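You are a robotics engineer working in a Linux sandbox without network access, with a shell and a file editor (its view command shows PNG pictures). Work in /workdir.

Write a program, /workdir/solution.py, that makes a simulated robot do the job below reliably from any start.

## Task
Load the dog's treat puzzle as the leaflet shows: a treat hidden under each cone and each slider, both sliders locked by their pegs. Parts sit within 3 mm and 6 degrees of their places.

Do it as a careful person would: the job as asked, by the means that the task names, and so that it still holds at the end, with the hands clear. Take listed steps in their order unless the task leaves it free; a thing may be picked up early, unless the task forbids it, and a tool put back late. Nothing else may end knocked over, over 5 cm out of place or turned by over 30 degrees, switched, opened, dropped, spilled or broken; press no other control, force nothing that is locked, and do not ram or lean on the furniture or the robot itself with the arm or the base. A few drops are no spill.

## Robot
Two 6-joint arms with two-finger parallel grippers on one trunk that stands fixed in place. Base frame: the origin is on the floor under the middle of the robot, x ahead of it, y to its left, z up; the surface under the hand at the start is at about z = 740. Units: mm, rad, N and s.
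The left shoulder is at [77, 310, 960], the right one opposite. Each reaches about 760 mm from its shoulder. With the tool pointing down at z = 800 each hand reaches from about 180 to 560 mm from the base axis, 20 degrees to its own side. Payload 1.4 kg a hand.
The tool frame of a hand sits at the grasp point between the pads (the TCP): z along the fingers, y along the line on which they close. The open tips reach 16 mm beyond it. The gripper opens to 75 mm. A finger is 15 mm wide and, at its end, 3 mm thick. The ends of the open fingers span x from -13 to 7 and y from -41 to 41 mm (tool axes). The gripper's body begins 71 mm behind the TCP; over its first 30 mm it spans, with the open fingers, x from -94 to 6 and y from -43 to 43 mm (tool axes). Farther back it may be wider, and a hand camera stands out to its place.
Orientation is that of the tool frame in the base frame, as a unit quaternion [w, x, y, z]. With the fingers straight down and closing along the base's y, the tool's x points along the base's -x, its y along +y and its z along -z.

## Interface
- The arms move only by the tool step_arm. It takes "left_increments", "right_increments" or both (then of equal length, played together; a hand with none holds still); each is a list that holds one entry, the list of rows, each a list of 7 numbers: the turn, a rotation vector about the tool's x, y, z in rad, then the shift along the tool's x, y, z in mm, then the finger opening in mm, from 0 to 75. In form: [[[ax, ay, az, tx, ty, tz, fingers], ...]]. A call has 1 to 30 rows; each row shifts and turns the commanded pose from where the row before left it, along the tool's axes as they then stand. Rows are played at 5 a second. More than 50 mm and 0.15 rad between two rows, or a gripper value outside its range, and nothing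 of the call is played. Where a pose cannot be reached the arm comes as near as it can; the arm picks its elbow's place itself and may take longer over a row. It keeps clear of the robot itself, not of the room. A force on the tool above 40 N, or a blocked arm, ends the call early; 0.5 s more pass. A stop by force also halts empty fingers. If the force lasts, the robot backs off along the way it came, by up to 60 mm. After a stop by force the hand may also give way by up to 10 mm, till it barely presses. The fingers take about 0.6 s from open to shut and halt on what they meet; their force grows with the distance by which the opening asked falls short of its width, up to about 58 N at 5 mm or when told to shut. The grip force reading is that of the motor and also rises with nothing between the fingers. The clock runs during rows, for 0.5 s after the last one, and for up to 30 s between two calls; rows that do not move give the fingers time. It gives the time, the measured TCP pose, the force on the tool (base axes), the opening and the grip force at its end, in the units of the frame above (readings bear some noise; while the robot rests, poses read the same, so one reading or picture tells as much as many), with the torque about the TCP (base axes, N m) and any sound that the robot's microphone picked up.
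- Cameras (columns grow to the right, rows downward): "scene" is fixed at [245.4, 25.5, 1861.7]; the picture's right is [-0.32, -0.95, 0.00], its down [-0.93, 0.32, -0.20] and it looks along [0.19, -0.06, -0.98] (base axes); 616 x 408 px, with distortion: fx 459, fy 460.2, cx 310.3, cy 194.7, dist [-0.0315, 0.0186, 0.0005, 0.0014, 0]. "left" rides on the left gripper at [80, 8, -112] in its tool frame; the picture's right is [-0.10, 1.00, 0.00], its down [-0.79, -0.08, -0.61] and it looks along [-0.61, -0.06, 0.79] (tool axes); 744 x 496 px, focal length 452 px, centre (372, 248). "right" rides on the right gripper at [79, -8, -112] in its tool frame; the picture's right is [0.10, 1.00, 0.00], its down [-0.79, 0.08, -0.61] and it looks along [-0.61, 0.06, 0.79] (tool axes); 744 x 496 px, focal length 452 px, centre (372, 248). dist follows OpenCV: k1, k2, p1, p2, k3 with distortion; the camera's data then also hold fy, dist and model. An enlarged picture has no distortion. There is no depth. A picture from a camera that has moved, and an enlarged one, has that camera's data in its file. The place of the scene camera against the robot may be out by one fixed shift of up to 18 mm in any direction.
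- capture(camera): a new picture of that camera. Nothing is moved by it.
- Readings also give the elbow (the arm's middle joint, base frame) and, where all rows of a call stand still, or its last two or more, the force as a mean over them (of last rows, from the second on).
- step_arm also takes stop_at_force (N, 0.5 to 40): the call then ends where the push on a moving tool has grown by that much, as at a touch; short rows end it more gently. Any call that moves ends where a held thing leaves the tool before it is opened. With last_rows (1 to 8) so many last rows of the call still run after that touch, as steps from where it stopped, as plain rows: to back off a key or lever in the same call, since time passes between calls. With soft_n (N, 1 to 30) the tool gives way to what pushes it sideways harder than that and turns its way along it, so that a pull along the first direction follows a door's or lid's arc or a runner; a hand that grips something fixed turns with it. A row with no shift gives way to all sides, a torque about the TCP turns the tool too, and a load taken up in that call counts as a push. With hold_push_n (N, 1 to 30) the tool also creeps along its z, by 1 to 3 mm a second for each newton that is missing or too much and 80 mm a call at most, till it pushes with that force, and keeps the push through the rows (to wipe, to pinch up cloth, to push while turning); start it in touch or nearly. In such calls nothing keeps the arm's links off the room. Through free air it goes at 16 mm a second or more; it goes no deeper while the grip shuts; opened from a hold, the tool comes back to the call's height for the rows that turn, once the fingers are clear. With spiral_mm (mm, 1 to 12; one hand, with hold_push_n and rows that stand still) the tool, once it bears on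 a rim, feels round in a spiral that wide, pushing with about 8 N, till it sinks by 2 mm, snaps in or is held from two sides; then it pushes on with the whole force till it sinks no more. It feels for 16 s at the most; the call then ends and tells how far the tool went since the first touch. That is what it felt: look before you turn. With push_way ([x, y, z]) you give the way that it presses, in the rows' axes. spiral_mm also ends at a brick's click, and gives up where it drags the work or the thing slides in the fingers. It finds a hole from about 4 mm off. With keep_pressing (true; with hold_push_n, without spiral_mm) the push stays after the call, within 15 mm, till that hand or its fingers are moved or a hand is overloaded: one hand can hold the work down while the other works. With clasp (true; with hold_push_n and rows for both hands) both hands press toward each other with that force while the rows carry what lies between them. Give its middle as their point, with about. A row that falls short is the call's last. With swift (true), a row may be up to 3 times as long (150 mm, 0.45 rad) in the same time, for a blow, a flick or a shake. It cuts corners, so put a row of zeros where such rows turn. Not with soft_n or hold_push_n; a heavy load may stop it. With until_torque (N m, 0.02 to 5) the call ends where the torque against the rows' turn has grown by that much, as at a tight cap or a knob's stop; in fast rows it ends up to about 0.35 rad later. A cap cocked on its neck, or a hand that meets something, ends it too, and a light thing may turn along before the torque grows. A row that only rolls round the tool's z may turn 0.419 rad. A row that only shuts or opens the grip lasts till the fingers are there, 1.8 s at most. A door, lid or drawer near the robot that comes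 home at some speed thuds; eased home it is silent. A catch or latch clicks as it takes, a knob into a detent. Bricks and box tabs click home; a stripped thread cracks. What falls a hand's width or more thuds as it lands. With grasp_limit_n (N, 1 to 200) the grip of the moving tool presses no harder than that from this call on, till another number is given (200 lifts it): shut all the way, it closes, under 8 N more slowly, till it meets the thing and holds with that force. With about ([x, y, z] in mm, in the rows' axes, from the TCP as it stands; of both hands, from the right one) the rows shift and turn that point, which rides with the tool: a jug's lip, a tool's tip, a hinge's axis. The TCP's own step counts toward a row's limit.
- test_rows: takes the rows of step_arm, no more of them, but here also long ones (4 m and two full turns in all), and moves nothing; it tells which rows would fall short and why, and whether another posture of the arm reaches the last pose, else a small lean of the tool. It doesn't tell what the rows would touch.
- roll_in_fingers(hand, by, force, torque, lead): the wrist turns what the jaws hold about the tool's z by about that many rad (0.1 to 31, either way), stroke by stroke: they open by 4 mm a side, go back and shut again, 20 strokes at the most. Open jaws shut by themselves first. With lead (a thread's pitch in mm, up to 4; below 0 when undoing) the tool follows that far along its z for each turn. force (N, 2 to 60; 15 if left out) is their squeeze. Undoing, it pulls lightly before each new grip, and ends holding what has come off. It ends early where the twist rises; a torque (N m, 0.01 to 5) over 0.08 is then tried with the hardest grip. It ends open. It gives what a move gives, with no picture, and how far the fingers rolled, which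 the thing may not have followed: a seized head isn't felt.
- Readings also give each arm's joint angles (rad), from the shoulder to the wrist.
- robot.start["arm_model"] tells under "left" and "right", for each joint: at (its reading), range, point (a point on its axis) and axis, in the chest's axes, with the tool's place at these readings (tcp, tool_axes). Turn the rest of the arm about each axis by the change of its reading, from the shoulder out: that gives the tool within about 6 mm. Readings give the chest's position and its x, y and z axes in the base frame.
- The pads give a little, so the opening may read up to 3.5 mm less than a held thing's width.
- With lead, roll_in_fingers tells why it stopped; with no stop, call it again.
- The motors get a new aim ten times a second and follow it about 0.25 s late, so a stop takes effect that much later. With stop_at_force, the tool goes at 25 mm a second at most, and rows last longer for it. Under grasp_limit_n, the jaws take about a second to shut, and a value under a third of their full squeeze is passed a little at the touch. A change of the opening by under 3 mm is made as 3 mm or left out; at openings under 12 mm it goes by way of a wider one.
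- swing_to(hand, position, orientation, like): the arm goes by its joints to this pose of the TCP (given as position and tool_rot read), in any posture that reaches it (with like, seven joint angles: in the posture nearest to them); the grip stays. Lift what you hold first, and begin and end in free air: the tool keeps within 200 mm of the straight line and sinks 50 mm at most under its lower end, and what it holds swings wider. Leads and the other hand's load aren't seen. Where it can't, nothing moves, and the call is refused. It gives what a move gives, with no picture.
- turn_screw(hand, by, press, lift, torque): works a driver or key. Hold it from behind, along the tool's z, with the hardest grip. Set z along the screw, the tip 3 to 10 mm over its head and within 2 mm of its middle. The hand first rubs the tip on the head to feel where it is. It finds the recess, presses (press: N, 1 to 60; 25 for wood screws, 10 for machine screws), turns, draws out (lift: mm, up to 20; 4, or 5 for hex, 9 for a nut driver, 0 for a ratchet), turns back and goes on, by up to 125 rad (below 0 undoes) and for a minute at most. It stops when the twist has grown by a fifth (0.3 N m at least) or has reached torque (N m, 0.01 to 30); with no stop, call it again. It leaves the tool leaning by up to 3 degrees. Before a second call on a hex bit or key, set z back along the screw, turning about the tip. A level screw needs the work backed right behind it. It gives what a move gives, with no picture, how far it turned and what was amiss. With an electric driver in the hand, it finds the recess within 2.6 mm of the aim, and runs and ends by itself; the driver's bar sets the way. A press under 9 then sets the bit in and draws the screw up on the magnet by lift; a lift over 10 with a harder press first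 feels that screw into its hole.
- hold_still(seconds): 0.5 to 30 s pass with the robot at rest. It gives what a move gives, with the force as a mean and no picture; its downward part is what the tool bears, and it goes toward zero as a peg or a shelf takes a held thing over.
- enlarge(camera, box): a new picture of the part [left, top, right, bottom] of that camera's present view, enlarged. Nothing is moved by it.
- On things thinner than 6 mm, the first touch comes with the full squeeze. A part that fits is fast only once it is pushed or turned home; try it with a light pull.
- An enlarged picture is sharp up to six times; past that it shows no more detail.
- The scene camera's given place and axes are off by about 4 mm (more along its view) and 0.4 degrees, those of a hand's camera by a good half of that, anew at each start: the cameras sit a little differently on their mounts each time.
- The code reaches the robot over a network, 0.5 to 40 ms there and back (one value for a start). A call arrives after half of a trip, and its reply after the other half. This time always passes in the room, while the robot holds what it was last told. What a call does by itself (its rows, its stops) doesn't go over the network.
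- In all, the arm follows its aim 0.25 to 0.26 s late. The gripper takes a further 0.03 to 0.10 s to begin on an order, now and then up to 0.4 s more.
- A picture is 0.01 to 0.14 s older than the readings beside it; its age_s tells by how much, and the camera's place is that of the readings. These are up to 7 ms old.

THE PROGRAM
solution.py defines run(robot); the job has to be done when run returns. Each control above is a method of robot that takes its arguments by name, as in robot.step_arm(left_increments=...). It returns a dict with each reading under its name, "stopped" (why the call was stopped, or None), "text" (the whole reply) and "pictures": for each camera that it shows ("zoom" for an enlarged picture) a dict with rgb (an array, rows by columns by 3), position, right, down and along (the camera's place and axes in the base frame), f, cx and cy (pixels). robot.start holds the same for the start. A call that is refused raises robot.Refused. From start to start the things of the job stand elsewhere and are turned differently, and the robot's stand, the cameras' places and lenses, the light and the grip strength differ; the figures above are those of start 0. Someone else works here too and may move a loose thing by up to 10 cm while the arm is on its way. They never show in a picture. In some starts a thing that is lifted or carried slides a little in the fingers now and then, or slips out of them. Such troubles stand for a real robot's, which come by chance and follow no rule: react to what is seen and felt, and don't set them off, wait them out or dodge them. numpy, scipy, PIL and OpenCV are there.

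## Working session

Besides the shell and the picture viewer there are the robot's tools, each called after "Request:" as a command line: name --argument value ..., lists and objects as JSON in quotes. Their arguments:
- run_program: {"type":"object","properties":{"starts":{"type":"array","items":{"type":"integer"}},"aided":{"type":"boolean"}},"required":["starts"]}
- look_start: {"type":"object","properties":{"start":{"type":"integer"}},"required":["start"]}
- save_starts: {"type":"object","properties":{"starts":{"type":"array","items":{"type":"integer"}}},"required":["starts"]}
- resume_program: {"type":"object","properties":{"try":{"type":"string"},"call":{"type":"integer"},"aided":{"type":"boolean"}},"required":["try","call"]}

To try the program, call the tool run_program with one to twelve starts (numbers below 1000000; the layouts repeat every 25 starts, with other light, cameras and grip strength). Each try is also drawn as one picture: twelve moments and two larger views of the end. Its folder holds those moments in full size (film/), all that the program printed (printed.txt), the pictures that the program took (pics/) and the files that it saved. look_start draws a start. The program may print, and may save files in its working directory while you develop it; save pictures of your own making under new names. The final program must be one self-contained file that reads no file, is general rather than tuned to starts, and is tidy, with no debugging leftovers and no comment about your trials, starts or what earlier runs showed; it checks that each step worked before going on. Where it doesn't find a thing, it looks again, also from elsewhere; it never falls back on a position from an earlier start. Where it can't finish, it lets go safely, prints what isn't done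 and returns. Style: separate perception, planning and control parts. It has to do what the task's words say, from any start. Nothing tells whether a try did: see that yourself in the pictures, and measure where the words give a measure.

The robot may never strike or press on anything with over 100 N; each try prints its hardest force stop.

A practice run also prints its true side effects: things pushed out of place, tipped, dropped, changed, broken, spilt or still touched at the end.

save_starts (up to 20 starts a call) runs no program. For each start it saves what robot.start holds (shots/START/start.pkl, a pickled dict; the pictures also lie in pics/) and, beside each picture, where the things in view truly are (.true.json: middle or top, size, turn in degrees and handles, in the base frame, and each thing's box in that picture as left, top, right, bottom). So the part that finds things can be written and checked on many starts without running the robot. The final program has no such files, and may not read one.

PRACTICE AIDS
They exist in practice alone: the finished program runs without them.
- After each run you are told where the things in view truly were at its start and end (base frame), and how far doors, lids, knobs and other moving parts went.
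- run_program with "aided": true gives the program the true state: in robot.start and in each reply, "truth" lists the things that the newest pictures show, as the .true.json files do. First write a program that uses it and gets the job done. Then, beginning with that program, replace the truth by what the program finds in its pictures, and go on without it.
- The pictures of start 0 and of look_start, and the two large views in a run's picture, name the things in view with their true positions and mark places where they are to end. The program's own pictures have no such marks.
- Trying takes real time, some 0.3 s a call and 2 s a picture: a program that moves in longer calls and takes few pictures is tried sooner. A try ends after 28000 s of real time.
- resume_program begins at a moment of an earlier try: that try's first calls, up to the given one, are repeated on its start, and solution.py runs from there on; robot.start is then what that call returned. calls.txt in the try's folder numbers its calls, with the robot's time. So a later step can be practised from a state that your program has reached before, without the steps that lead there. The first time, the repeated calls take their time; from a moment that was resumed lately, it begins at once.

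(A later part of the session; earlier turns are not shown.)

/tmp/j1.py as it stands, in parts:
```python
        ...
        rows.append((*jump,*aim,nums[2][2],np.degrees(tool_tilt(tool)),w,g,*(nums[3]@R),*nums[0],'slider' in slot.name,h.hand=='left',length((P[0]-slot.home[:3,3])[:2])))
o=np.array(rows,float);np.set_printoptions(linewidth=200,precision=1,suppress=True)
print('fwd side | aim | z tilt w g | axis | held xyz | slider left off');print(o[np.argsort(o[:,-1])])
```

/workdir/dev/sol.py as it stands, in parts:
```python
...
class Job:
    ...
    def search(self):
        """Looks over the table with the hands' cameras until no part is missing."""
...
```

```bash
cd /tmp; sed -i 's/linewidth=200,/linewidth=200,threshold=99999,/' j1.py; python3 /tmp/j1.py
```

```text
fwd side | aim | z tilt w g | axis | held xyz | slider left off
[[  0.8   0.9  -0.8  -0.8  17.    4.3  26.4   4.6  -0.1  -0.3  -4.    0.2  23.2   1.    0.    0.1]
 [ -0.2  -0.4  -0.    0.3  20.3  29.1  26.9   2.5   0.   -0.1   5.2   0.2  21.8   0.    0.    0.3]
 [  0.3  -0.6  -0.1   0.4  18.5  20.7  26.5   3.9   0.2  -0.    1.   -0.2  24.9   1.    1.    0.3]
 [ -0.6   1.2   0.3  -0.9  18.2  22.8  26.5   3.6   0.2   0.1   1.6  -0.3  23.9   0.    1.    0.4]
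 [ -0.9   0.2   0.5   0.1  19.2  16.3  26.8   1.9  -0.3   0.    1.4   0.2  22.7   1.    0.    0.5]
 [ -0.3   0.7   0.9  -0.3  20.6  -6.9  26.6   2.8   0.4   0.4  -3.5   0.1  22.2   0.    0.    0.7]
 [ -1.   -0.8   0.4   0.5  17.5  17.3  26.5   4.1  -0.5  -0.1   3.    0.2  23.7   0.    0.    0.7]
 [ -1.1   0.8   0.7  -0.1  18.4  10.2  26.4   4.4  -0.5   0.2  -1.2   0.4  23.9   0.    0.    0.7]
 [ -1.5  -0.6   0.8   0.4  17.    9.7  26.6   2.8  -0.2   0.1  -0.6   0.2  23.7   0.    0.    0.8]
 [ -0.7  -0.7   0.2   0.1  21.8  14.   26.8   4.2  -0.5  -0.2  -2.7   0.3  23.    0.    0.    0.8]
 [ -0.2  -0.3  -0.4  -0.2  17.1  14.   26.6   3.8   0.1   0.    1.1  -0.3  24.3   0.    1.    0.8]
 [ -1.1   0.2   0.3  -0.5  18.7   8.   26.8   4.2  -0.6  -0.1  -0.1   0.1  23.1   1.    0.    0.8]
 [ -1.6  -0.8   0.9   0.4  19.5  18.2  26.4   4.3  -0.3  -0.2  -0.2   0.3  23.4   0.    0.    0.8]
 [ -1.2  -0.8   0.7   0.1  17.1   9.4  26.9   2.7  -0.4   0.   -0.8   0.1  23.9   1.    0.    0.9]
 [ -1.2  -0.3   0.7  -0.4  20.1  44.2  26.9   3.6   0.   -0.    7.   -0.1  20.1   0.    1.    0.9]
 [ -0.5  -1.4   0.5   0.5  17.8  21.3  26.5   2.6  -0.3   0.1   3.2   0.   23.    0.    0.    0.9]
 [ -1.2  -0.2   0.5   0.8  18.7  16.   25.5   6.6  -0.6  -0.3   2.5   0.3  21.7   1.    0.    0.9]
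 [  0.7   1.5  -0.   -0.9  18.2  21.1  26.5   3.7  -0.1   0.1   0.7  -0.4  24.4   1.    1.    0.9]
 [ -1.4  -0.2   0.9  -0.6  18.6   5.5  26.4   3.1  -0.8   0.   -2.2   0.2  21.4   1.    0.    1. ]
 [  0.6   1.   -0.6   0.   20.4  15.1  27.    2.5   0.2  -0.    2.2   0.1  20.6   0.    0.    1. ]
 [ -0.1  -0.6  -0.2  -0.4  25.7 -20.7  26.7   3.9  -0.1   0.1  -7.1   0.2  20.9   1.    0.    1. ]
 [ -1.1   0.7   0.3   0.   27.5 -22.8  26.5   3.    0.2   0.1  -7.8  -0.   21.1   1.    0.    1.1]
 [ -0.    2.    0.3  -1.   19.2  27.2  26.5   4.6  -0.2   0.1   5.5   0.2  23.5   1.    0.    1.1]
 [ -1.8   0.    0.7   0.2  17.1   2.   26.6   3.3  -0.2   0.2  -2.3   0.2  23.3   1.    0.    1.1]
 [ -0.9   0.1  -0.    0.6  19.7  -6.8  26.5   4.4  -0.2   0.3  -4.6   0.3  23.7   0.    0.    1.2]
 [ -1.1  -0.    0.1   0.5  18.3  12.5  27.    2.   -0.3  -0.4  -0.5   0.2  22.6   0.    0.    1.2]
 [ -1.4   1.1   0.7  -0.1  21.   10.8  26.8   3.9  -0.4   0.   -3.5  -0.3  24.9   0.    1.    1.2]
 [  0.5  -0.4   0.7   0.2  19.    5.8  26.8   3.5   0.2  -0.3  -2.6   0.4  22.4   0.    0.    1.2]
 [ -1.6  -0.1   0.4   0.7  21.   33.5  26.4   4.5   0.   -0.2   3.8   0.2  23.    0.    0.    1.3]
 [ -1.4  -0.6   0.2   0.1  17.9   9.4  26.9   2.7  -0.2  -0.   -1.8   0.2  23.8   0.    0.    1.3]
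 [ -3.    0.    1.7   0.5  20.8  24.2  26.6   3.6  -0.1  -0.2   3.2  -0.1  22.    0.    1.    1.3]
 [  1.2   0.1   0.1   0.5  15.3   8.5  26.4   4.3   0.    0.4  -1.4   0.3  26.    0.    0.    1.4]
 [ -1.7   1.    0.3  -0.7  17.7  17.1  26.6   3.6  -0.3   0.2   2.7   0.3  24.6   1.    0.    1.4]
 [ -0.9  -0.1  -0.1  -0.8  20.1  24.2  25.5   5.9  -0.4   0.2   1.6   0.4  21.4   1.    0.    1.4]
 [ -2.   -0.9   0.6   0.6  17.   17.6  26.4   3.5  -0.2  -0.   -0.8  -0.3  25.9   0.    1.    1.4]
 [ -1.9  -0.1   0.5   0.5  18.8  18.6  26.6   2.7   0.    0.3   2.1  -0.1  23.1   1.    1.    1.4]
 [ -2.1   0.6   0.6  -0.1  17.2  13.9  26.6   3.4   0.    0.1  -0.5   0.1  23.5   0.    0.    1.5]
 [ -0.3  -2.   -0.6   0.8  18.6   9.2  26.4   2.8  -0.1  -0.1  -2.9   0.2  23.3   1.    0.    1.5]
 [  1.3  -1.1   0.2   0.5  19.6   7.8  26.5   4.3  -0.7  -0.1   2.7   0.1  22.2   0.    0.    1.5]
 [ -1.1  -0.1  -0.5   0.2  17.2  12.1  26.7   2.9   0.3  -0.1   1.7  -0.1  23.1   0.    1.    1.6]
 [ -1.    2.1   0.6  -0.6  18.4   7.5  26.2   5.8  -0.1  -0.   -0.3   0.2  24.8   0.    0.    1.6]
 [ -2.3  -0.2   0.8  -0.   20.6  53.7  26.5   4.1   0.1  -0.1   8.6  -0.3  19.6   1.    1.    1.6]
 [  1.8   0.1  -0.3  -0.6  17.9  23.   26.6   4.8   0.4  -0.1   0.9   0.3  24.3   0.    0.    1.7]
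 [  0.2   1.4   0.7   0.1  18.7  15.6  26.6   3.3  -0.5   0.1   0.3  -0.2  23.4   1.    1.    1.7]
 [ -1.    0.1   1.4  -1.8  18.6  10.8  27.    2.4  -0.4   0.7   0.4   0.1  21.8   0.    0.    1.7]
 [ -2.5  -0.3   0.9   0.   16.5   9.5  26.5   4.2  -0.6  -0.1  -1.8   0.3  24.8   0.    0.    1.7]
 [ -2.    0.4   0.3  -0.6  17.6  14.2  26.6   4.3  -0.5   0.3   1.1  -0.3  24.    0.    1.    1.7]
 [ -2.    1.4   0.5  -0.4  19.5  10.6  26.7   2.7  -0.2   0.2  -0.7   0.   21.5   0.    0.    1.8]
 [ -1.5  -0.9   0.2  -0.5  19.8  24.   26.5   2.6   0.    0.    3.1  -0.2  24.1   0.    1.    1.9]
 [  2.6  -0.6  -0.6   0.3  17.5  18.9  26.8   3.3   0.1  -0.1   1.3   0.2  23.6   0.    0.    2. ]
 [ -2.    0.1   0.    0.3  17.5  35.9  26.5   3.6  -0.   -0.    6.1   0.4  23.9   0.    0.    2. ]
 [ -2.6  -0.1   0.7   0.6  19.5  21.   26.7   3.9  -0.2  -0.1   2.6   0.3  22.4   0.    0.    2. ]
 [ -1.7   0.4  -0.3  -0.1  18.1  29.7  26.6   3.8  -0.2   0.1   4.4   0.2  23.7   1.    0.    2. ]
 [ -1.4   0.8  -0.1   0.5  18.5   7.9  26.6   3.6  -0.3   0.1  -2.4   0.2  23.7   0.    0.    2. ]
 [ -2.6  -0.2   0.6  -0.1  21.3  41.1  26.5   4.2  -0.2   0.    8.9   0.3  18.8   1.    0.    2. ]
 [ -2.7  -0.1   0.6   0.4  15.8   8.8  26.6   3.7  -1.    0.1  -1.5   0.2  24.5   1.    0.    2.1]
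 [ -2.4  -0.2   0.5  -0.7  17.2  10.3  26.6   3.3  -1.3   0.   -1.6   0.2  24.1   0.    0.    2.1]
 [ -0.5  -0.2  -1.5  -0.5  18.4  18.2  26.5   2.9   0.4   0.1   1.5  -0.2  23.6   1.    1.    2.1]
 [ -2.4   0.4   0.3   0.1  19.1  11.5  26.6   2.2   0.3  -0.1   0.2   0.2  23.2   1.    0.    2.2]
 [ -2.6   0.6   0.4  -0.7  17.6  10.9  26.7   3.4  -0.6  -0.   -2.    0.1  23.6   0.    0.    2.2]
 [ -1.7   0.1  -0.5  -0.4  17.1   9.3  26.7   3.6   0.   -0.1  -1.6   0.3  24.    0.    0.    2.2]
 [  1.    2.1   0.7  -0.5  17.1  13.7  26.5   4.9  -0.1   0.   -0.2   0.3  25.7   0.    0.    2.2]
 [ -2.3  -2.2   0.6   0.7  16.7   8.3  26.6   3.   -0.1  -0.   -1.3   0.1  24.2   1.    0.    2.3]
 [ -2.7   1.2   0.4  -0.6  16.8   9.1  27.    3.3  -0.6   0.1  -1.5   0.3  24.8   1.    0.    2.3]
 [ -0.3  -2.4   0.4   0.1  21.1  14.5  26.4   5.   -0.1   0.1   1.9  -0.1  20.6   0.    0.    2.3]
 [  2.3  -2.3  -0.2   1.   18.9  15.1  26.7   3.7   0.1   0.1  -1.1  -0.2  24.2   1.    1.    2.4]
 [  1.2   1.2   0.8   0.2  18.2   3.2  26.5   4.2  -0.6   0.2  -3.4   0.3  24.3   0.    0.    2.5]
 [ -3.6   0.6   1.2  -0.1  21.6  12.3  26.5   3.2  -0.1  -0.3   1.3  -0.1  23.    0.    1.    2.5]
 [ -2.1   0.1  -0.4   0.7  17.6  11.6  26.5   3.4  -0.2   0.3  -0.1  -0.2  24.4   0.    1.    2.6]
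 [  2.2  -2.7  -0.7   0.5  17.8  12.6  26.4   4.4   0.1  -0.1  -0.4   0.2  24.5   0.    0.    2.6]
 [ -1.    2.6  -0.2  -0.2  21.9  16.7  25.7   6.9  -0.1   0.1  -1.2   0.3  27.6   0.    0.    2.7]
 [ -3.3  -0.4   0.6  -0.1  18.1   9.8  26.4   3.4  -0.4   0.1  -1.5   0.1  22.6   1.    0.    2.7]
 [ -2.6  -0.   -0.    0.6  16.4   8.3  26.    6.4   0.7  -0.1  -3.6   0.3  24.8   1.    0.    2.7]
 [  2.4  -0.8   0.2   0.5  18.5  11.1  26.    6.3   0.1   0.4  -2.1  -0.4  26.1   0.    1.    2.7]
 [ -2.3   1.8   0.1  -0.2  19.3  17.7  26.4   5.2  -0.5  -0.3   0.8  -0.3  24.1   0.    1.    2.7]
 [ -2.3   0.2  -0.4  -0.8  17.5   9.7  26.5   4.1  -0.9   0.1  -1.1   0.2  23.6   1.    0.    2.7]
 [ -3.2   0.4   0.5  -1.3  20.1  31.9  26.6   4.2  -0.2   0.1   4.3   0.3  24.3   1.    0.    2.8]
 [ -2.9  -0.2   0.3  -1.1  16.9  21.   27.    3.3  -0.3   0.3   2.7  -0.1  24.3   0.    1.    2.9]
 [ -3.2  -1.2   0.4   0.2  20.6  29.5  26.4   4.1   0.   -0.1   2.8   0.2  23.9   1.    0.    2.9]
 [ -3.3  -0.    0.3   0.1  17.2  28.4  26.6   3.1  -0.1   0.1   4.4   0.3  24.    0.    0.    3. ]
 [ -3.9  -0.    0.9   0.3  18.1  30.7  26.4   3.2  -0.3  -0.    2.3   0.3  23.2   1.    0.    3. ]
 [ -3.1  -1.2   0.5  -0.4  17.5  19.5  26.6   4.1  -0.2   0.2   0.9  -0.3  24.1   1.    1.    3.1]
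 [  2.7   0.5   0.5  -0.4  20.   27.6  26.5   4.3  -0.2  -0.2   1.    0.4  25.1   0.    0.    3.2]
 [ -0.5  -2.5   0.1  -0.6  17.9  11.2  26.8   3.7  -0.2   0.1  -1.6   0.3  23.2   1.    0.    3.2]
 [ -3.    0.2  -0.3  -0.2  17.2   7.1  26.5   3.6   0.4  -0.2  -0.1   0.2  23.7   1.    0.    3.2]
 [ -3.7   0.2   0.3   0.2  16.9  21.1  26.6   3.8   0.4   0.1   0.9  -0.2  24.9   0.    1.    3.4]
 [  2.4  -0.8   0.9   0.1  19.6  15.   26.8   4.3  -1.    0.2   0.1   0.1  23.1   0.    0.    3.4]
 [ -4.   -0.    0.7   0.9  18.9  28.4  26.5   4.3  -0.2  -0.3  -0.5   0.4  24.    1.    0.    3.4]
 [ -4.    0.1   0.5  -0.4  16.    6.5  26.4   4.9  -0.8   0.   -2.    0.2  24.2   1.    0.    3.5]
 [ -3.6   1.6   0.4  -0.2  20.3  34.   26.7   4.   -0.1  -0.6   3.7  -0.2  21.2   0.    1.    3.5]
 [ -3.2   0.   -0.3  -0.   22.8  38.   26.5   4.5  -0.   -0.2   6.8  -0.3  22.1   1.    1.    3.5]
 [ -3.8   0.1   0.2  -0.5  16.2  15.9  26.    5.9   0.    0.3  -0.1   0.4  25.2   0.    0.    3.6]
 [ -3.8   0.3   0.3   0.7  20.1  30.2  26.6   3.8  -0.   -0.2   3.5  -0.1  23.6   0.    1.    3.6]
 [ -3.3   0.4  -0.4  -0.2  21.8  -1.6  25.2   7.4   0.1  -0.2  -2.6   0.4  20.7   0.    0.    3.7]
 [ -4.1  -0.8   0.5  -0.3  19.2  24.5  26.6   3.2  -0.5   0.1   2.3  -0.2  22.9   0.    1.    3.7]
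 [ -4.    0.2   0.3  -0.4  21.1  33.6  26.6   4.5   0.1  -0.2   4.9   0.2  22.7   0.    0.    3.7]
 [ -2.9   2.3  -0.3  -0.3  18.9  26.7  26.4   4.9  -0.1   0.2   3.5   0.2  21.9   0.    0.    3.7]
 [ -2.5   0.5  -1.2   0.1  17.2  10.3  26.5   3.6   0.5   0.   -1.5   0.2  23.7   1.    0.    3.8]
 [ -4.4  -0.2   0.6   0.   19.   15.7  26.4   4.5  -0.2  -0.   -1.3   0.3  26.1   0.    0.    3.9]
 [ -4.4  -0.8   0.6  -0.   16.2  19.6  25.9   6.7   2.7   0.1   0.5   0.3  26.2   1.    0.    3.9]]
```

```bash
cat > /tmp/j2.py <<'E'
import sys,os,re,glob,numpy as np
np.set_printoptions(linewidth=200,precision=1,suppress=True)
homes={'slider 1':(-48,50),'slider 2':(48,50),'cone 1':(-95,-50),'cone 2':(0,-50),'cone 3':(95,-50)}
for d in sorted(glob.glob('/workdir/runs/029_*')+glob.glob('/workdir/runs/03[01]_*')):
    yaw=0;cur=None;seen=set()
    def flush():
        if cur and len(cur['p'])>1:
            p=np.array(cur['p']);o=p[0];way=np.degrees(np.arctan2(-o[1],-o[0]))+cur['yaw']-cur['b'];r=np.hypot(*p.T)
            print(d[-12:],cur['name'],cur['hand'][0],'tilt',cur['t'],'dir',int((way+180)%360-180),'r',r,'Fz',np.array(cur['F'][2::4]))
    for l in open(d+'/log.txt'):
        m=re.search(r'SURVEY board \[[^\]]*\] (\S+)',l)
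        if m: yaw=float(m.group(1));flush();cur=None
        m=re.search(r'STROKING treat under (\w+ \d) (\w+) (\d+) (\S+)',l)
        if m and m.group(1) not in seen:
            seen.add(m.group(1));cur=dict(name=m.group(1),hand=m.group(2),t=int(m.group(3)),b=float(m.group(4)),yaw=yaw,p=[],F=[])
            c=[q for q in last if np.hypot(*(q-homes[cur['name']]))<6];cur['p'].append(c[-1]-homes[cur['name']])
        m=re.search(r'seated (scene|hand) treat.*cov \S+ \[([^\]]+)\]',l)
        if m:
            q=np.array(m.group(2).split(),float)[:2]
            if m.group(1)=='scene': last=(globals().get('last',[])+[q])[-5:]
            elif cur: cur['p'].append(q-homes[cur['name']])
        m=re.search(r' step .*F=\[([^\]]+)\]',l)
        if m and cur: cur['F'].append(float(m.group(1).split()[2]))
E
python3 /tmp/j2.py | sort -t'r' -k1,1 | awk '{print}' | sed 's/\. /.0 /g' | cut -c1-190
```

```text
/030_start10 cone 1 l tilt 31 dir -118 r [3.5 3.3 3.1 3.3 1.0 ] Fz [ 4.1  3.5  3.4  3.9 -0.4]
/030_start25 cone 1 r tilt 38 dir -158 r [3.7 1.5 1.1] Fz [ 3.0   3.0  -1.7]
/030_start25 cone 2 r tilt 17 dir -67 r [2.6 1.5 1.4] Fz [0.7 3.8 0.7]
/030_start25 slider 1 r tilt 24 dir -102 r [2.9 0.7] Fz [ 4.9 -0.2]
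/030_start26 cone 1 r tilt 17 dir -21 r [2.9 3.1 3.1 3.1 2.9 2.8 3.1 3.0  2.7] Fz [ 5.3  7.7 11.5 10.8 12.5 13.6 14.7 12.7 -1.0 ]
/030_start26 cone 3 r tilt 17 dir -16 r [2.2 2.0  0.7] Fz [ 5.2  1.5 -0.9]
/030_start30 cone 1 r tilt 17 dir -84 r [2.3 2.3 1.8 1.5 1.2] Fz [ 3.3  5.1  2.6  2.8 -0.4]
/030_start30 cone 2 l tilt 17 dir -179 r [2.7 2.6 1.3] Fz [ 1.7  2.6 -0.3]
/031_start25 cone 2 r tilt 17 dir 117 r [2.7 1.7 1.7 1.6 0.8] Fz [ 3.7  4.1  1.8  3.3 -0.7]
/031_start25 slider 2 r tilt 17 dir -42 r [2.3 2.0  1.3] Fz [3.8 3.2 0.0 ]
/031_start26 cone 1 r tilt 17 dir -34 r [3.4 3.7 3.5 3.4 3.4 3.3 3.5 3.6 3.7] Fz [ 5.6  7.2  8.6  9.3 11.9 14.0  13.3 12.9  0.0 ]
/031_start26 slider 1 r tilt 17 dir 61 r [2.4 2.6 2.1 1.2] Fz [ 4.0   2.9  4.7 -0.2]
/031_start27 cone 3 r tilt 17 dir 55 r [3.6 2.7 1.3] Fz [ 5.4  3.8 -0.3]
/031_start27 slider 2 r tilt 17 dir 152 r [3.2 3.2 3.0  2.0  0.8] Fz [ 4.3  4.4  5.3  5.5 -0.3]
/031_start28 cone 1 r tilt 17 dir -23 r [3.6 4.1 4.0  4.0  3.8 3.8 3.7 3.7 3.6] Fz [ 4.1  5.4  8.2  7.9 10.9 14.7 14.5 12.0  -1.6]
/031_start28 cone 2 r tilt 17 dir 5 r [3.7 3.6 3.5 3.3 3.3 3.3 3.2 3.2 3.1] Fz [ 3.1  4.3  6.9  5.0   5.9  7.7 10.7  7.7 -0.8]
/031_start28 slider 1 r tilt 17 dir 88 r [3.9 3.7 3.4 2.8 2.1 1.4] Fz [2.4 3.8 3.7 3.7 3.2 0.0 ]
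/031_start28 slider 2 r tilt 17 dir 60 r [3.0  3.1 2.4 1.6 0.3] Fz [ 3.7  2.1  3.1  1.1 -0.1]
/031_start30 cone 3 r tilt 17 dir -70 r [2.7 2.5 2.2 1.4 0.6] Fz [ 4.8  3.2  2.1  1.9 -0.4]
/031_start30 slider 1 r tilt 17 dir -76 r [2.7 2.5 2.2 1.9 1.3] Fz [ 4.0   4.1  1.9  1.5 -0.4]
/031_start31 cone 1 r tilt 17 dir 51 r [2.2 1.7 0.8] Fz [ 3.6  3.2 -1.0 ]
/031_start31 cone 3 l tilt 17 dir 162 r [2.5 0.7] Fz [ 1.6 -0.4]
/031_start31 slider 1 r tilt 17 dir -113 r [3.2 2.6 2.1 0.5] Fz [ 4.6  3.8  0.7 -0.4]
s/029_start1 slider 2 r tilt 17 dir 65 r [3.2 3.3 3.3 3.3 3.3 3.3 3.2 3.3 3.3] Fz [-1.0   1.0   0.4  0.6  0.7  0.4  0.7  0.4  0.3]
s/029_start2 slider 2 r tilt 17 dir -77 r [2.6 1.7 3.4 1.9 1.2] Fz [ 3.0   2.7  2.1  2.3 -1.1]
s/029_start3 slider 1 r tilt 17 dir 55 r [2.6 2.3 2.3 2.2 2.2 2.3 2.3 2.3 2.3] Fz [ 1.6  0.7  1.0  -0.4  0.0  -0.2  1.1  0.9  1.7]
s/029_start3 slider 2 r tilt 17 dir 69 r [3.2 3.2 3.1 3.1 3.0  3.0  3.0  3.0  3.0 ] Fz [ 0.4  0.1 -0.1  0.4 -0.6 -0.3  0.6  0.8  0.5]
s/029_start5 cone 2 l tilt 17 dir -145 r [3.9 2.3 0.8] Fz [ 3.3  1.4 -0.4]
s/029_start6 cone 1 r tilt 17 dir 160 r [2.2 1.7 3.3 2.5 0.9] Fz [ 4.8  4.3  3.6  2.4 -0.4]
s/029_start6 slider 1 r tilt 17 dir -114 r [3.6 3.5 3.1 0.8] Fz [13.3  8.7  7.2  1.2]
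s/030_start2 cone 3 r tilt 17 dir 52 r [3.9 1.8 0.7] Fz [ 2.4  1.4 -0.5]
s/030_start2 slider 2 r tilt 17 dir 83 r [3.5 1.3] Fz [ 2.9 -0.1]
s/030_start3 slider 1 r tilt 17 dir -44 r [3.1 3.2 2.6 2.2 1.9 1.8 1.6 1.5 1.5] Fz [ 5.5  4.9  3.3  3.6  3.6  5.7  5.1  6.5 -1.1]
s/030_start3 slider 2 r tilt 17 dir 63 r [2.8 2.6 1.9 1.3] Fz [ 4.5  3.7  2.5 -1.0 ]
s/030_start4 cone 1 r tilt 31 dir 165 r [3.0  3.3 3.4 2.8 0.3] Fz [ 1.9  2.8  5.1  2.6 -0.1]
s/030_start4 cone 3 r tilt 17 dir 62 r [3.7 2.9 0.8] Fz [ 6.4  1.7 -0.5]
s/030_start6 slider 1 r tilt 17 dir -135 r [2.3 1.2] Fz [ 2.1 -1.2]
s/030_start7 cone 1 r tilt 24 dir 150 r [3.7 1.0 ] Fz [ 5.1 -0.3]
s/030_start7 cone 2 r tilt 17 dir 170 r [2.2 1.3] Fz [ 3.1 -1.0 ]
s/030_start7 slider 2 r tilt 17 dir -65 r [2.7 2.4 1.1] Fz [4.9 3.8 0.0 ]
s/030_start8 cone 1 l tilt 17 dir -80 r [2.6 2.6 1.8 1.0 ] Fz [ 2.3  3.3  3.2 -0.8]
s/030_start8 slider 1 l tilt 38 dir -113 r [3.5 2.3 1.3] Fz [ 2.1  1.4 -0.4]
s/030_start9 cone 1 r tilt 17 dir 117 r [2.5 2.5 2.6 2.7 2.7 2.8 2.9 2.9 3.0 ] Fz [ 3.9  6.1  7.3 10.5  9.3 12.6 13.8 12.1  0.0 ]
s/030_start9 cone 3 r tilt 24 dir 166 r [3.2 3.0  1.7 0.9] Fz [1.6 1.9 4.4 0.0 ]
s/031_start7 slider 1 r tilt 17 dir -118 r [3.8 3.5 1.3] Fz [ 2.9  2.9 -0.3]
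s/031_start7 slider 2 r tilt 17 dir -109 r [2.7 2.6 0.5] Fz [8.0  5.5 0.0 ]
s/031_start9 cone 2 r tilt 17 dir 111 r [3.4 3.4 2.0  0.4] Fz [4.9 2.5 5.2 0.0 ]
s/031_start9 slider 2 r tilt 24 dir 79 r [3.4 2.2 2.0  1.2] Fz [ 3.3  2.3  4.8 -0.4]
```

```bash
cd /workdir/dev; wc -l src/*.py; cat src/00_head.py src/10_geometry.py src/20_models.py
```

```text
    33 src/00_head.py
   101 src/10_geometry.py
   309 src/20_models.py
   386 src/30_perception.py
   166 src/32_scene.py
    59 src/35_calibration.py
   404 src/40_planning.py
   128 src/50_arm.py
   331 src/60_skills.py
   189 src/70_job.py
  2106 total
"""Loads the treat puzzle in the leaflet's order: treats, sliders, pegs, cones.

The file has five parts: geometry, models, perception, planning and control.
Lengths are in mm, angles in rad, and poses are 4 x 4 matrices.
"""
import copy
import itertools
from collections import Counter
from contextlib import suppress
from dataclasses import dataclass
from functools import partial

import cv2
import numpy as np
from scipy.optimize import least_squares, linear_sum_assignment
from scipy.spatial import ConvexHull
from scipy.spatial.transform import Rotation

TABLE = 740.0
TABLE_NEAR, TABLE_FAR, TABLE_HALF_WIDTH = 130.0, 840.0, 590.0
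SIDE = {"left": 1, "right": -1}
X, Y, Z = 0, 1, 2
UP = np.array([0.0, 0.0, 1.0])


class Setback(Exception):
    """A step did not go as planned; the scene has to be looked at again."""


class Slip(Setback):
    """The held part has shifted in the fingers, and its new pose is known."""


# ---------------------------------------------------------------- geometry

def turned(axis, angle):
    angle = np.asarray(angle, float)
    i, j = (axis + 1) % 3, (axis + 2) % 3
    pose = np.zeros(angle.shape + (4, 4))
    pose[..., axis, axis] = pose[..., 3, 3] = 1
    pose[..., i, i] = pose[..., j, j] = np.cos(angle)
    pose[..., j, i], pose[..., i, j] = np.sin(angle), -np.sin(angle)
    return pose


def moved(x, y, z):
    shift = np.stack(np.broadcast_arrays(x, y, z), -1)
    pose = np.tile(np.eye(4), shift.shape[:-1] + (1, 1))
    pose[..., :3, 3] = shift
    return pose


def raised(pose, height):
    return moved(0, 0, height) @ pose


def nudged(pose, change):
    """The pose turned about its own origin and shifted, both in world axes."""
    result = pose.copy()
    result[:3, :3] = Rotation.from_rotvec(change[:3]).as_matrix() @ pose[:3, :3]
    result[:3, 3] += change[3:]
    return result


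def change_between(start, goal):
    turn = Rotation.from_matrix(goal[:3, :3] @ start[:3, :3].T).as_rotvec()
    return np.concatenate([turn, goal[:3, 3] - start[:3, 3]])


def straight(start, goal, count=12):
    change = change_between(start, goal)
    return np.array([nudged(start, change * share) for share in np.linspace(0, 1, count)])


def apply(pose, points):
    return np.asarray(points, float) @ np.swapaxes(pose[..., :3, :3], -1, -2) + pose[..., None, :3, 3]


def inverse(pose):
    return np.linalg.inv(pose)


def length(vectors):
    return np.linalg.norm(vectors, axis=-1)


def unit(vectors):
    return vectors / (length(vectors)[..., None] + 1e-12)


def wrapped(angle, period=2 * np.pi):
    return (angle + period / 2) % period - period / 2


def heading(pose):
    return np.arctan2(pose[..., 1, 0] - pose[..., 0, 1], pose[..., 0, 0] + pose[..., 1, 1])


def bearing(tool):
    """The level direction in which a tool faces, square to its closing line."""
    return np.arctan2(-tool[..., 0, 1], tool[..., 1, 1])


def tool_tilt(tool):
    return np.arctan2(-tool[..., 2, 0], -tool[..., 2, 2])


def lean(pose):
    return np.arccos(np.clip(pose[..., 2, 2], -1, 1))


def on_table(x, y, yaw):
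    return moved(x, y, TABLE) @ turned(Z, yaw)


def pointing(yaw, tilt):
    """Tool orientation with a level closing line and the fingers tilted from straight down towards yaw."""
    return turned(Z, yaw) @ turned(Y, np.pi - np.asarray(tilt))


def circle(radius, height, count):
    angle = np.arange(count) * 2 * np.pi / count
    return np.stack([radius * np.cos(angle), radius * np.sin(angle), np.full(count, height)], 1)


def along(start, end, spacing):
    count = max(1, round(length(np.subtract(end, start)) / spacing))
    return np.asarray(start) + np.outer((np.arange(count) + 0.5) / count, np.subtract(end, start))


def grid(*axes):
    return np.array(list(itertools.product(*axes)), float)


# ---------------------------------------------------------------- models: the robot

UPPER_ARM, FOREARM, ELBOW_KINK = 264.0, np.hypot(60, 245), np.arctan2(60, 245)
JOINT_LOW = np.array([-2.5, -1.5, ELBOW_KINK, -1.53, -1.53, -2.06])
JOINT_HIGH = np.array([2.5, 2.0, 3.0, 1.53, 1.53, 2.06])
TIP = 16.0
WIDE_OPEN = 75.0
CAMERA = moved(80, 0, -112) @ turned(Y, -0.657)


def shoulder(hand):
    return np.array([60.0, 300.0 * SIDE[hand], 960.0])


def link_poses(hand, q):
    """Poses of the shoulder, the elbow, the wrist and the tool."""
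    q = np.moveaxis(q, -1, 0)
    upper = moved(*shoulder(hand)) @ turned(Z, q[0]) @ moved(20, 0, 0) @ turned(Y, q[1])
    elbow = upper @ moved(0, 0, UPPER_ARM) @ turned(Y, q[2])
    wrist = elbow @ moved(-60, 0, 245) @ turned(Y, q[3])
    tool = wrist @ moved(0, 0, 74) @ turned(X, q[4]) @ turned(Z, q[5]) @ moved(44, 0, 166.3)
    return upper, elbow, wrist, tool


def tool_pose(hand, q):
    return link_poses(hand, q)[-1]


def joint_angles(hand, tool):
    """Inverse kinematics; a pose beyond reach comes out with a straight elbow."""
    wrist = (tool @ moved(-44, 0, -166.3))[..., :3, 3] - shoulder(hand)
    swing = np.arctan2(wrist[..., 1], wrist[..., 0])
    rest = turned(Z, -swing) @ tool
    pitch = np.arctan2(rest[..., 0, 2], rest[..., 2, 2]) % (2 * np.pi)
    out = length(wrist[..., :2]) - 20 - 74 * np.sin(pitch)
    up = wrist[..., 2] - 74 * np.cos(pitch)
    bend = np.arccos(np.clip((out ** 2 + up ** 2 - UPPER_ARM ** 2 - FOREARM ** 2) / (2 * UPPER_ARM * FOREARM), -1, 1))
    lift = np.arctan2(out, up) - np.arctan2(FOREARM * np.sin(bend), UPPER_ARM + FOREARM * np.cos(bend))
    elbow = bend + ELBOW_KINK
    return np.stack([swing, lift, elbow, pitch - lift - elbow, -np.arcsin(np.clip(rest[..., 1, 2], -1, 1)),
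                     np.arctan2(rest[..., 1, 0], rest[..., 1, 1])], -1)


def finger_corners(opening, side, depth):
    """Corners of one finger's cross-section at this depth behind its tip, in the tool frame."""
    thickness = np.interp(depth, (0, 16, 71), (3, 5, 22))
    return grid([-6.5 - 0.9 * depth, 5.5 + 0.03 * depth], side * (opening / 2 + np.array([0, thickness])), [TIP - depth])


def finger_points(opening, depths):
    sections = [finger_corners(opening, side, depth) for side in (1, -1) for depth in depths]
    return np.vstack(sections + [(section[:2] + section[2:]) / 2 for section in sections])


def body_points(hand, opening):
    """Points on the fingers' roots, the gripper's body and the camera, in the tool frame."""
    body = grid([-94, -45, 8], [-45, -15, 15, 45], [-58, -100])
    camera = grid([0], np.array([-11, 11]) + 8 * SIDE[hand], [0])
    outline = [(101.5, 0, -123), (89, 0, -107), (73, 0, -120), (50, 0, -116), (25, 0, -116)]
    motor = grid([-75, -13], [-25, 25], [-140, -190, -240])
    return np.vstack([finger_points(opening, (27, 40, 55, 71)), body, motor] + [camera + spot for spot in outline])


def in_sight(points):
    """Which of these points, given in the tool frame, the hand's camera sees past the open fingers."""
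    up, side, ahead = np.moveaxis(apply(inverse(CAMERA), points), -1, 0)
    past_fingers = (up > 0.12 * ahead) | (np.abs(side) < 0.2 * ahead) & (up > -0.3 * ahead)
    return (np.abs(side) < 0.75 * ahead) & (up < 0.5 * ahead) & past_fingers


def arm_pieces(hand, q):
    """Convex pieces that hold the whole arm, with a margin."""
    upper, elbow, wrist, tool = link_poses(hand, q)
    ball = 62 * unit(grid(*[(-1, 0, 1)] * 3))
    joints = [upper[:3, 3], elbow[:3, 3], apply(elbow, [(-60, 0, 0)])[0], wrist[:3, 3], apply(tool, [(-44, 0, -150)])[0]]
    gripper = apply(tool, np.vstack([body_points(hand, WIDE_OPEN), tip_points(WIDE_OPEN)]))
    return [np.vstack([a + ball, b + ball]) for a, b in zip(joints, joints[1:])] + [np.vstack(gripper[:, None] + ball / 5)]


def between_fingers(pose):
    """A part's pose in the tool frame once the pads have closed on it: its axis lies midway between them."""
    axis = pose[:3, 2]
    centred = nudged(pose, [*np.cross(axis, axis * (1, 0, 1)), 0, 0, 0])
    centred[1, 3] = 0
    return centred


def tip_points(opening):
    return finger_points(opening, (0, 4, 8, 12, 17))


# ---------------------------------------------------------------- models: the puzzle

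class Round:
    """A solid of revolution, given by its (radius, height) profile from the bottom up."""

    def __init__(self, *profile):
        self.radius, self.height = np.array(profile, float).T
        self.steps = [(a, b) for a, b in zip(profile, profile[1:]) if b[1] > a[1]]
        self.pieces = [np.vstack([circle(*a, 24), circle(*b, 24)]) for a, b in self.steps]

    def distance(self, points):
        """Roughly how far the points lie outside; below zero inside."""
        out, up = length(points[..., :2]), points[..., 2]
        return np.min([np.maximum(out - np.interp(up, (z0, z1), (r0, r1)), np.maximum(z0 - up, up - z1))
                       for (r0, z0), (r1, z1) in self.steps], 0)

    def edges(self, eye):
        rings = [circle(r, z, 48) for r, z in zip(self.radius, self.height)]
        points, ways = rings, [np.cross(UP, ring) for ring in rings]
        for (r0, z0), (r1, z1) in self.steps:
            cosine = (r0 + (r1 - r0) / (z1 - z0) * (eye[2] - z0)) / (length(eye[:2]) + 1e-9)
            if abs(cosine) < 1 and z1 - z0 > 3:
                for angle in np.arctan2(eye[1], eye[0]) + np.array([-1, 1]) * np.arccos(cosine):
                    start, end = apply(turned(Z, angle), [(r0, 0, z0), (r1, 0, z1)])
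                    points.append(along(start, end, 2))
                    ways.append(np.tile(end - start, (len(points[-1]), 1)))
        return np.vstack(points), unit(np.vstack(ways))


class Block:
    """A convex solid, given by its corners and by the pairs of points between which its edges run."""

    def __init__(self, corners, lines=(), spacing=2.0):
        self.pieces = [np.asarray(corners, float)]
        self.faces = np.unique(ConvexHull(corners).equations.round(5), axis=0)
        samples = [(point, end - start) for start, end in lines for point in along(start, end, spacing)]
        self.points, self.ways = np.reshape(samples, (-1, 2, 3)).swapaxes(0, 1)

    def distance(self, points):
        return np.max(points @ self.faces[:, :3].T + self.faces[:, 3], -1)

    def edges(self, eye):
        return self.points, unit(self.ways)


def plate(half_length, half_width, clip, thickness):
    outline = [(half_length, half_width - clip), (half_length - clip, half_width)]
    outline += [(-x, y) for x, y in outline[::-1]]
    outline += [(x, -y) for x, y in outline[::-1]]
    layers = [np.array([(x, y, z) for x, y in outline]) for z in (0, thickness)]
    return Block(np.vstack(layers), [line for layer in layers for line in zip(layer, np.roll(layer, 1, 0))])


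class Shape:
    """A part made of solids, with its origin in the middle of its foot.

    It is gripped where it is `width` wide, with the fingertips no lower than `tip_height` above its foot.
    Let go at a lean of up to `safe_lean` it falls back on its foot; `fallen` lists how it can lie otherwise.
    """

    def __init__(self, name, solids, width, tip_height, safe_lean, fallen):
        self.name, self.solids, self.width, self.tip_height = name, solids, width, tip_height
        self.safe_lean, self.fallen = safe_lean, np.array(fallen)
        self.pieces = [piece for solid in solids for piece in solid.pieces]
        self.corners = np.vstack(self.pieces)
        self.height = self.corners[:, 2].max()
        self.radius = length(self.corners[:, :2]).max()
        self.middle = moved(0, 0, self.height / 2)

    def grounded(self, poses, level=0.0):
        """These poses moved up or down until the part touches the level."""
        return raised(poses, level - apply(poses, self.corners)[..., 2].min(-1))

    def toppled(self, leans, count):
        """Poses on the level z = 0 with each of these leans, turned to so many headings."""
        headings = turned(Z, np.arange(count) * 2 * np.pi / count)
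        return self.grounded((headings[:, None] @ leans).reshape(-1, 4, 4) @ inverse(self.middle))

    def distance(self, points):
        return np.min([solid.distance(points) for solid in self.solids], 0)

    def edges(self, eye):
        """Points and directions of the edges that show from the eye."""
        points, ways = (np.vstack(column) for column in zip(*(solid.edges(eye) for solid in self.solids)))
        rays = points[:, None] + unit(eye - points)[:, None] * np.geomspace(0.5, 60, 16)[:, None]
        shown = self.distance(rays).min(1) > -0.02
        return points[shown], ways[shown]


TREAT = Shape("treat", [Round((12.4, 0), (13.9, 2), (13.9, 10), (12.4, 12), (5.5, 12))],
              width=28, tip_height=4.0, safe_lean=0.8, fallen=[turned(Y, np.pi / 2)])
SLIDER = Shape("slider", [plate(27.9, 21.7, 3, 6), Round((11, 6), (11, 30), (8, 33))],
               width=22, tip_height=14.5, safe_lean=0.75, fallen=[turned(Y, 2.184), turned(X, 1.99)])
PEG = Shape("peg", [Round((9, 0), (11, 2), (11, 30), (13.95, 33), (13.95, 47), (10, 51))],
            width=28, tip_height=30.0, safe_lean=0.09, fallen=[turned(Y, 1.476)])
CONE = Shape("cone", [Round((22, 0), (23.9, 2), (23.9, 16), (13, 28), (13, 44), (9, 48))],
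             width=26, tip_height=29.5, safe_lean=0.55, fallen=[turned(Y, 1.942), turned(Y, np.pi / 2)])
SHAPES = (TREAT, SLIDER, PEG, CONE)


@dataclass(eq=False)
class Thing:
    shape: Shape
    pose: np.ndarray

    @property
    def middle(self):
        return (self.pose @ self.shape.middle)[:3, 3]

    @property
    def upright(self):
        return lean(self.pose) < 0.1

    @property
    def on_board(self):
        return apply(self.pose, self.shape.corners)[:, 2].min() > TABLE + 6


class Board:
    """The puzzle board: x runs along its channels, and z = 0 is its underside."""
    HALF_LENGTH, HALF_WIDTH, TOP, LIP, SEAT, FLOOR = 160.0, 100.0, 33.0, 29.0, 22.0, 8.3
    CHANNEL_Y, CHANNEL_END, LIP_END, ENTRY_HALF, LIP_HALF = 50.0, 19.8, 100.1, 22.68, 17.62
    WELL_X, WELL_RADIUS, PEG_X, PEG_RADIUS = 48.0, 17.25, 90.0, 11.34
    POCKET_X, POCKET_Y, POCKET_RADIUS = 95.0, -50.0, 24.25

    def __init__(self):
        self.outline = np.array([(x * self.HALF_LENGTH, y * self.HALF_WIDTH, self.TOP)
                                 for x, y in ((1, 1), (-1, 1), (-1, -1), (1, -1))])
        self.block = Block(np.vstack([self.outline, self.outline * (1, 1, 0)]))
        groups = list(self._lines()) + list(self._rims())
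        self.points, self.outward = (np.vstack([group[i] for group in groups]) for i in (0, 1))
        self.outer = np.concatenate([np.full(len(group[0]), group[2]) for group in groups])

    def _lines(self):
        top, middle, end = self.TOP, self.CHANNEL_Y, self.HALF_LENGTH
        entry, lip = self.ENTRY_HALF, self.LIP_HALF
        lines = [((end, -99, top), (end, middle - entry - 1, top), (1, 0), True),
                 ((end, middle + entry + 1, top), (end, 99, top), (1, 0), True),
                 ((end, middle - entry + 2, self.SEAT), (end, middle + entry - 2, self.SEAT), (1, 0), True),
                 ((self.CHANNEL_END, middle - lip + 1, top), (self.CHANNEL_END, middle + lip - 1, top), (1, 0), False)]
        for s in (1, -1):
            lines += [((0, s * self.HALF_WIDTH, top), (end - 1, s * self.HALF_WIDTH, top), (0, s), True),
                      ((self.LIP_END + 1, middle + s * entry, top), (end - 1, middle + s * entry, top), (0, -s), False),
                      ((self.CHANNEL_END + 1, middle + s * lip, top), (self.LIP_END - 1, middle + s * lip, top),
                       (0, -s), False),
                      ((self.LIP_END, middle + s * (lip + 1), top), (self.LIP_END, middle + s * (entry - 1), top),
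                       (1, 0), False)]
        for (start, stop, outward, outer), mirror in itertools.product(lines, ([1, 1, 1], [-1, 1, 1])):
            points = along(start, stop, 5 if outer else 3.5)
            yield points * mirror, np.tile((*outward, 0.0), (len(points), 1)) * mirror, outer

    def _rims(self):
        rims = [(s * self.POCKET_X, self.POCKET_Y, z, r) for s in (-1, 0, 1)
                for z, r in ((self.TOP, self.POCKET_RADIUS), (self.SEAT, self.WELL_RADIUS))]
        rims += [(s * x, self.CHANNEL_Y, self.SEAT, r) for s in (-1, 1)
                 for x, r in ((self.WELL_X, self.WELL_RADIUS), (self.PEG_X, self.PEG_RADIUS))]
        for x, y, z, radius in rims:
            rim = circle(radius, 0, round(1.8 * radius))
            yield rim + (x, y, z), -unit(rim), False

    def surface(self, points, margin=0.0):
        """Height of the board under these points, with its walls moved out by the margin."""
        x, y = np.abs(points[..., 0]), points[..., 1]
        across = np.abs(y - self.CHANNEL_Y)
        pocket = np.hypot(np.minimum(x, np.abs(x - self.POCKET_X)), y - self.POCKET_Y) + margin
        channel = (x > self.CHANNEL_END + margin) & (
            across + margin < np.where(x > self.LIP_END + margin, self.ENTRY_HALF, self.LIP_HALF))
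        hole = ((pocket < self.WELL_RADIUS) | (np.hypot(x - self.WELL_X, across) + margin < self.WELL_RADIUS)
                | (np.hypot(x - self.PEG_X, across) + margin < self.PEG_RADIUS))
        beside = (x > self.HALF_LENGTH + margin) | (np.abs(y) > self.HALF_WIDTH + margin)
        return np.select([beside, hole, channel | (pocket < self.POCKET_RADIUS)], [0, self.FLOOR, self.SEAT], self.TOP)

    def shown(self, points, eye):
        """Which of these points the board itself does not hide from the eye."""
        points = points + 0.6 * UP
        reach = np.clip((self.TOP - points[:, 2]) / np.maximum(eye[2] - points[:, 2], 1e-3), 0, 1)
        rays = points[:, None] + (eye - points)[:, None] * np.outer(reach, np.linspace(0, 1, 12))[..., None]
        return np.all(self.surface(rays) <= np.maximum(rays[..., 2], 0), 1)


BOARD = Board()
PLATFORM = Block(grid([-150, 168], [-435, 435], [800, 858]))
RAILING = Block(grid([-400, 1200], [-1200, -TABLE_HALF_WIDTH - 5], [-100, 900]))
LEAFLET = Block([(x, y, z) for x, z in ((-2, 0), (136, 272), (195, 0)) for y in (-212, 212)])
LEAFLET_MARKS = {"cone": [(-87, 42), (-127, 42), (-167, 42), (63, 74), (30, 65), (-3, 57), (112, 124)],
                 "slider": [(-107, 85), (-148, 85)], "wood": [(-107, 60), (-147, 60), (-70, 30), (-185, 30)]}
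LEAFLET_LEAN = np.radians(26.8)


@dataclass(eq=False)
class Slot:
    """A part's place on the board: where it is lowered past the rim, and where it ends."""
    name: str
    shape: Shape
    entry: np.ndarray
    home: np.ndarray
    rim: float
    cover: "Slot" = None


def puzzle_slots():
    def drop_in(name, shape, x, y, floor, rim, cover=None):
        return Slot(name, shape, moved(x, y, floor), moved(x, y, floor), rim, cover)

    b, slots = BOARD, []
    for number, s in enumerate((-1, 1), 1):
        slider = Slot(f"slider {number}", SLIDER, *(moved(s * x, b.CHANNEL_Y, b.SEAT) for x in (134, b.WELL_X)), b.TOP)
        slots += [drop_in(f"treat under {slider.name}", TREAT, s * b.WELL_X, b.CHANNEL_Y, b.FLOOR, b.TOP, slider),
                  slider, drop_in(f"peg behind {slider.name}", PEG, s * b.PEG_X, b.CHANNEL_Y, b.FLOOR, b.SEAT)]
    for number, s in enumerate((-1, 0, 1), 1):
        cone = drop_in(f"cone {number}", CONE, s * b.POCKET_X, b.POCKET_Y, b.SEAT, b.TOP)
        slots += [drop_in(f"treat under {cone.name}", TREAT, s * b.POCKET_X, b.POCKET_Y, b.FLOOR, b.TOP, cone), cone]
    return slots


SLOTS = puzzle_slots()
```

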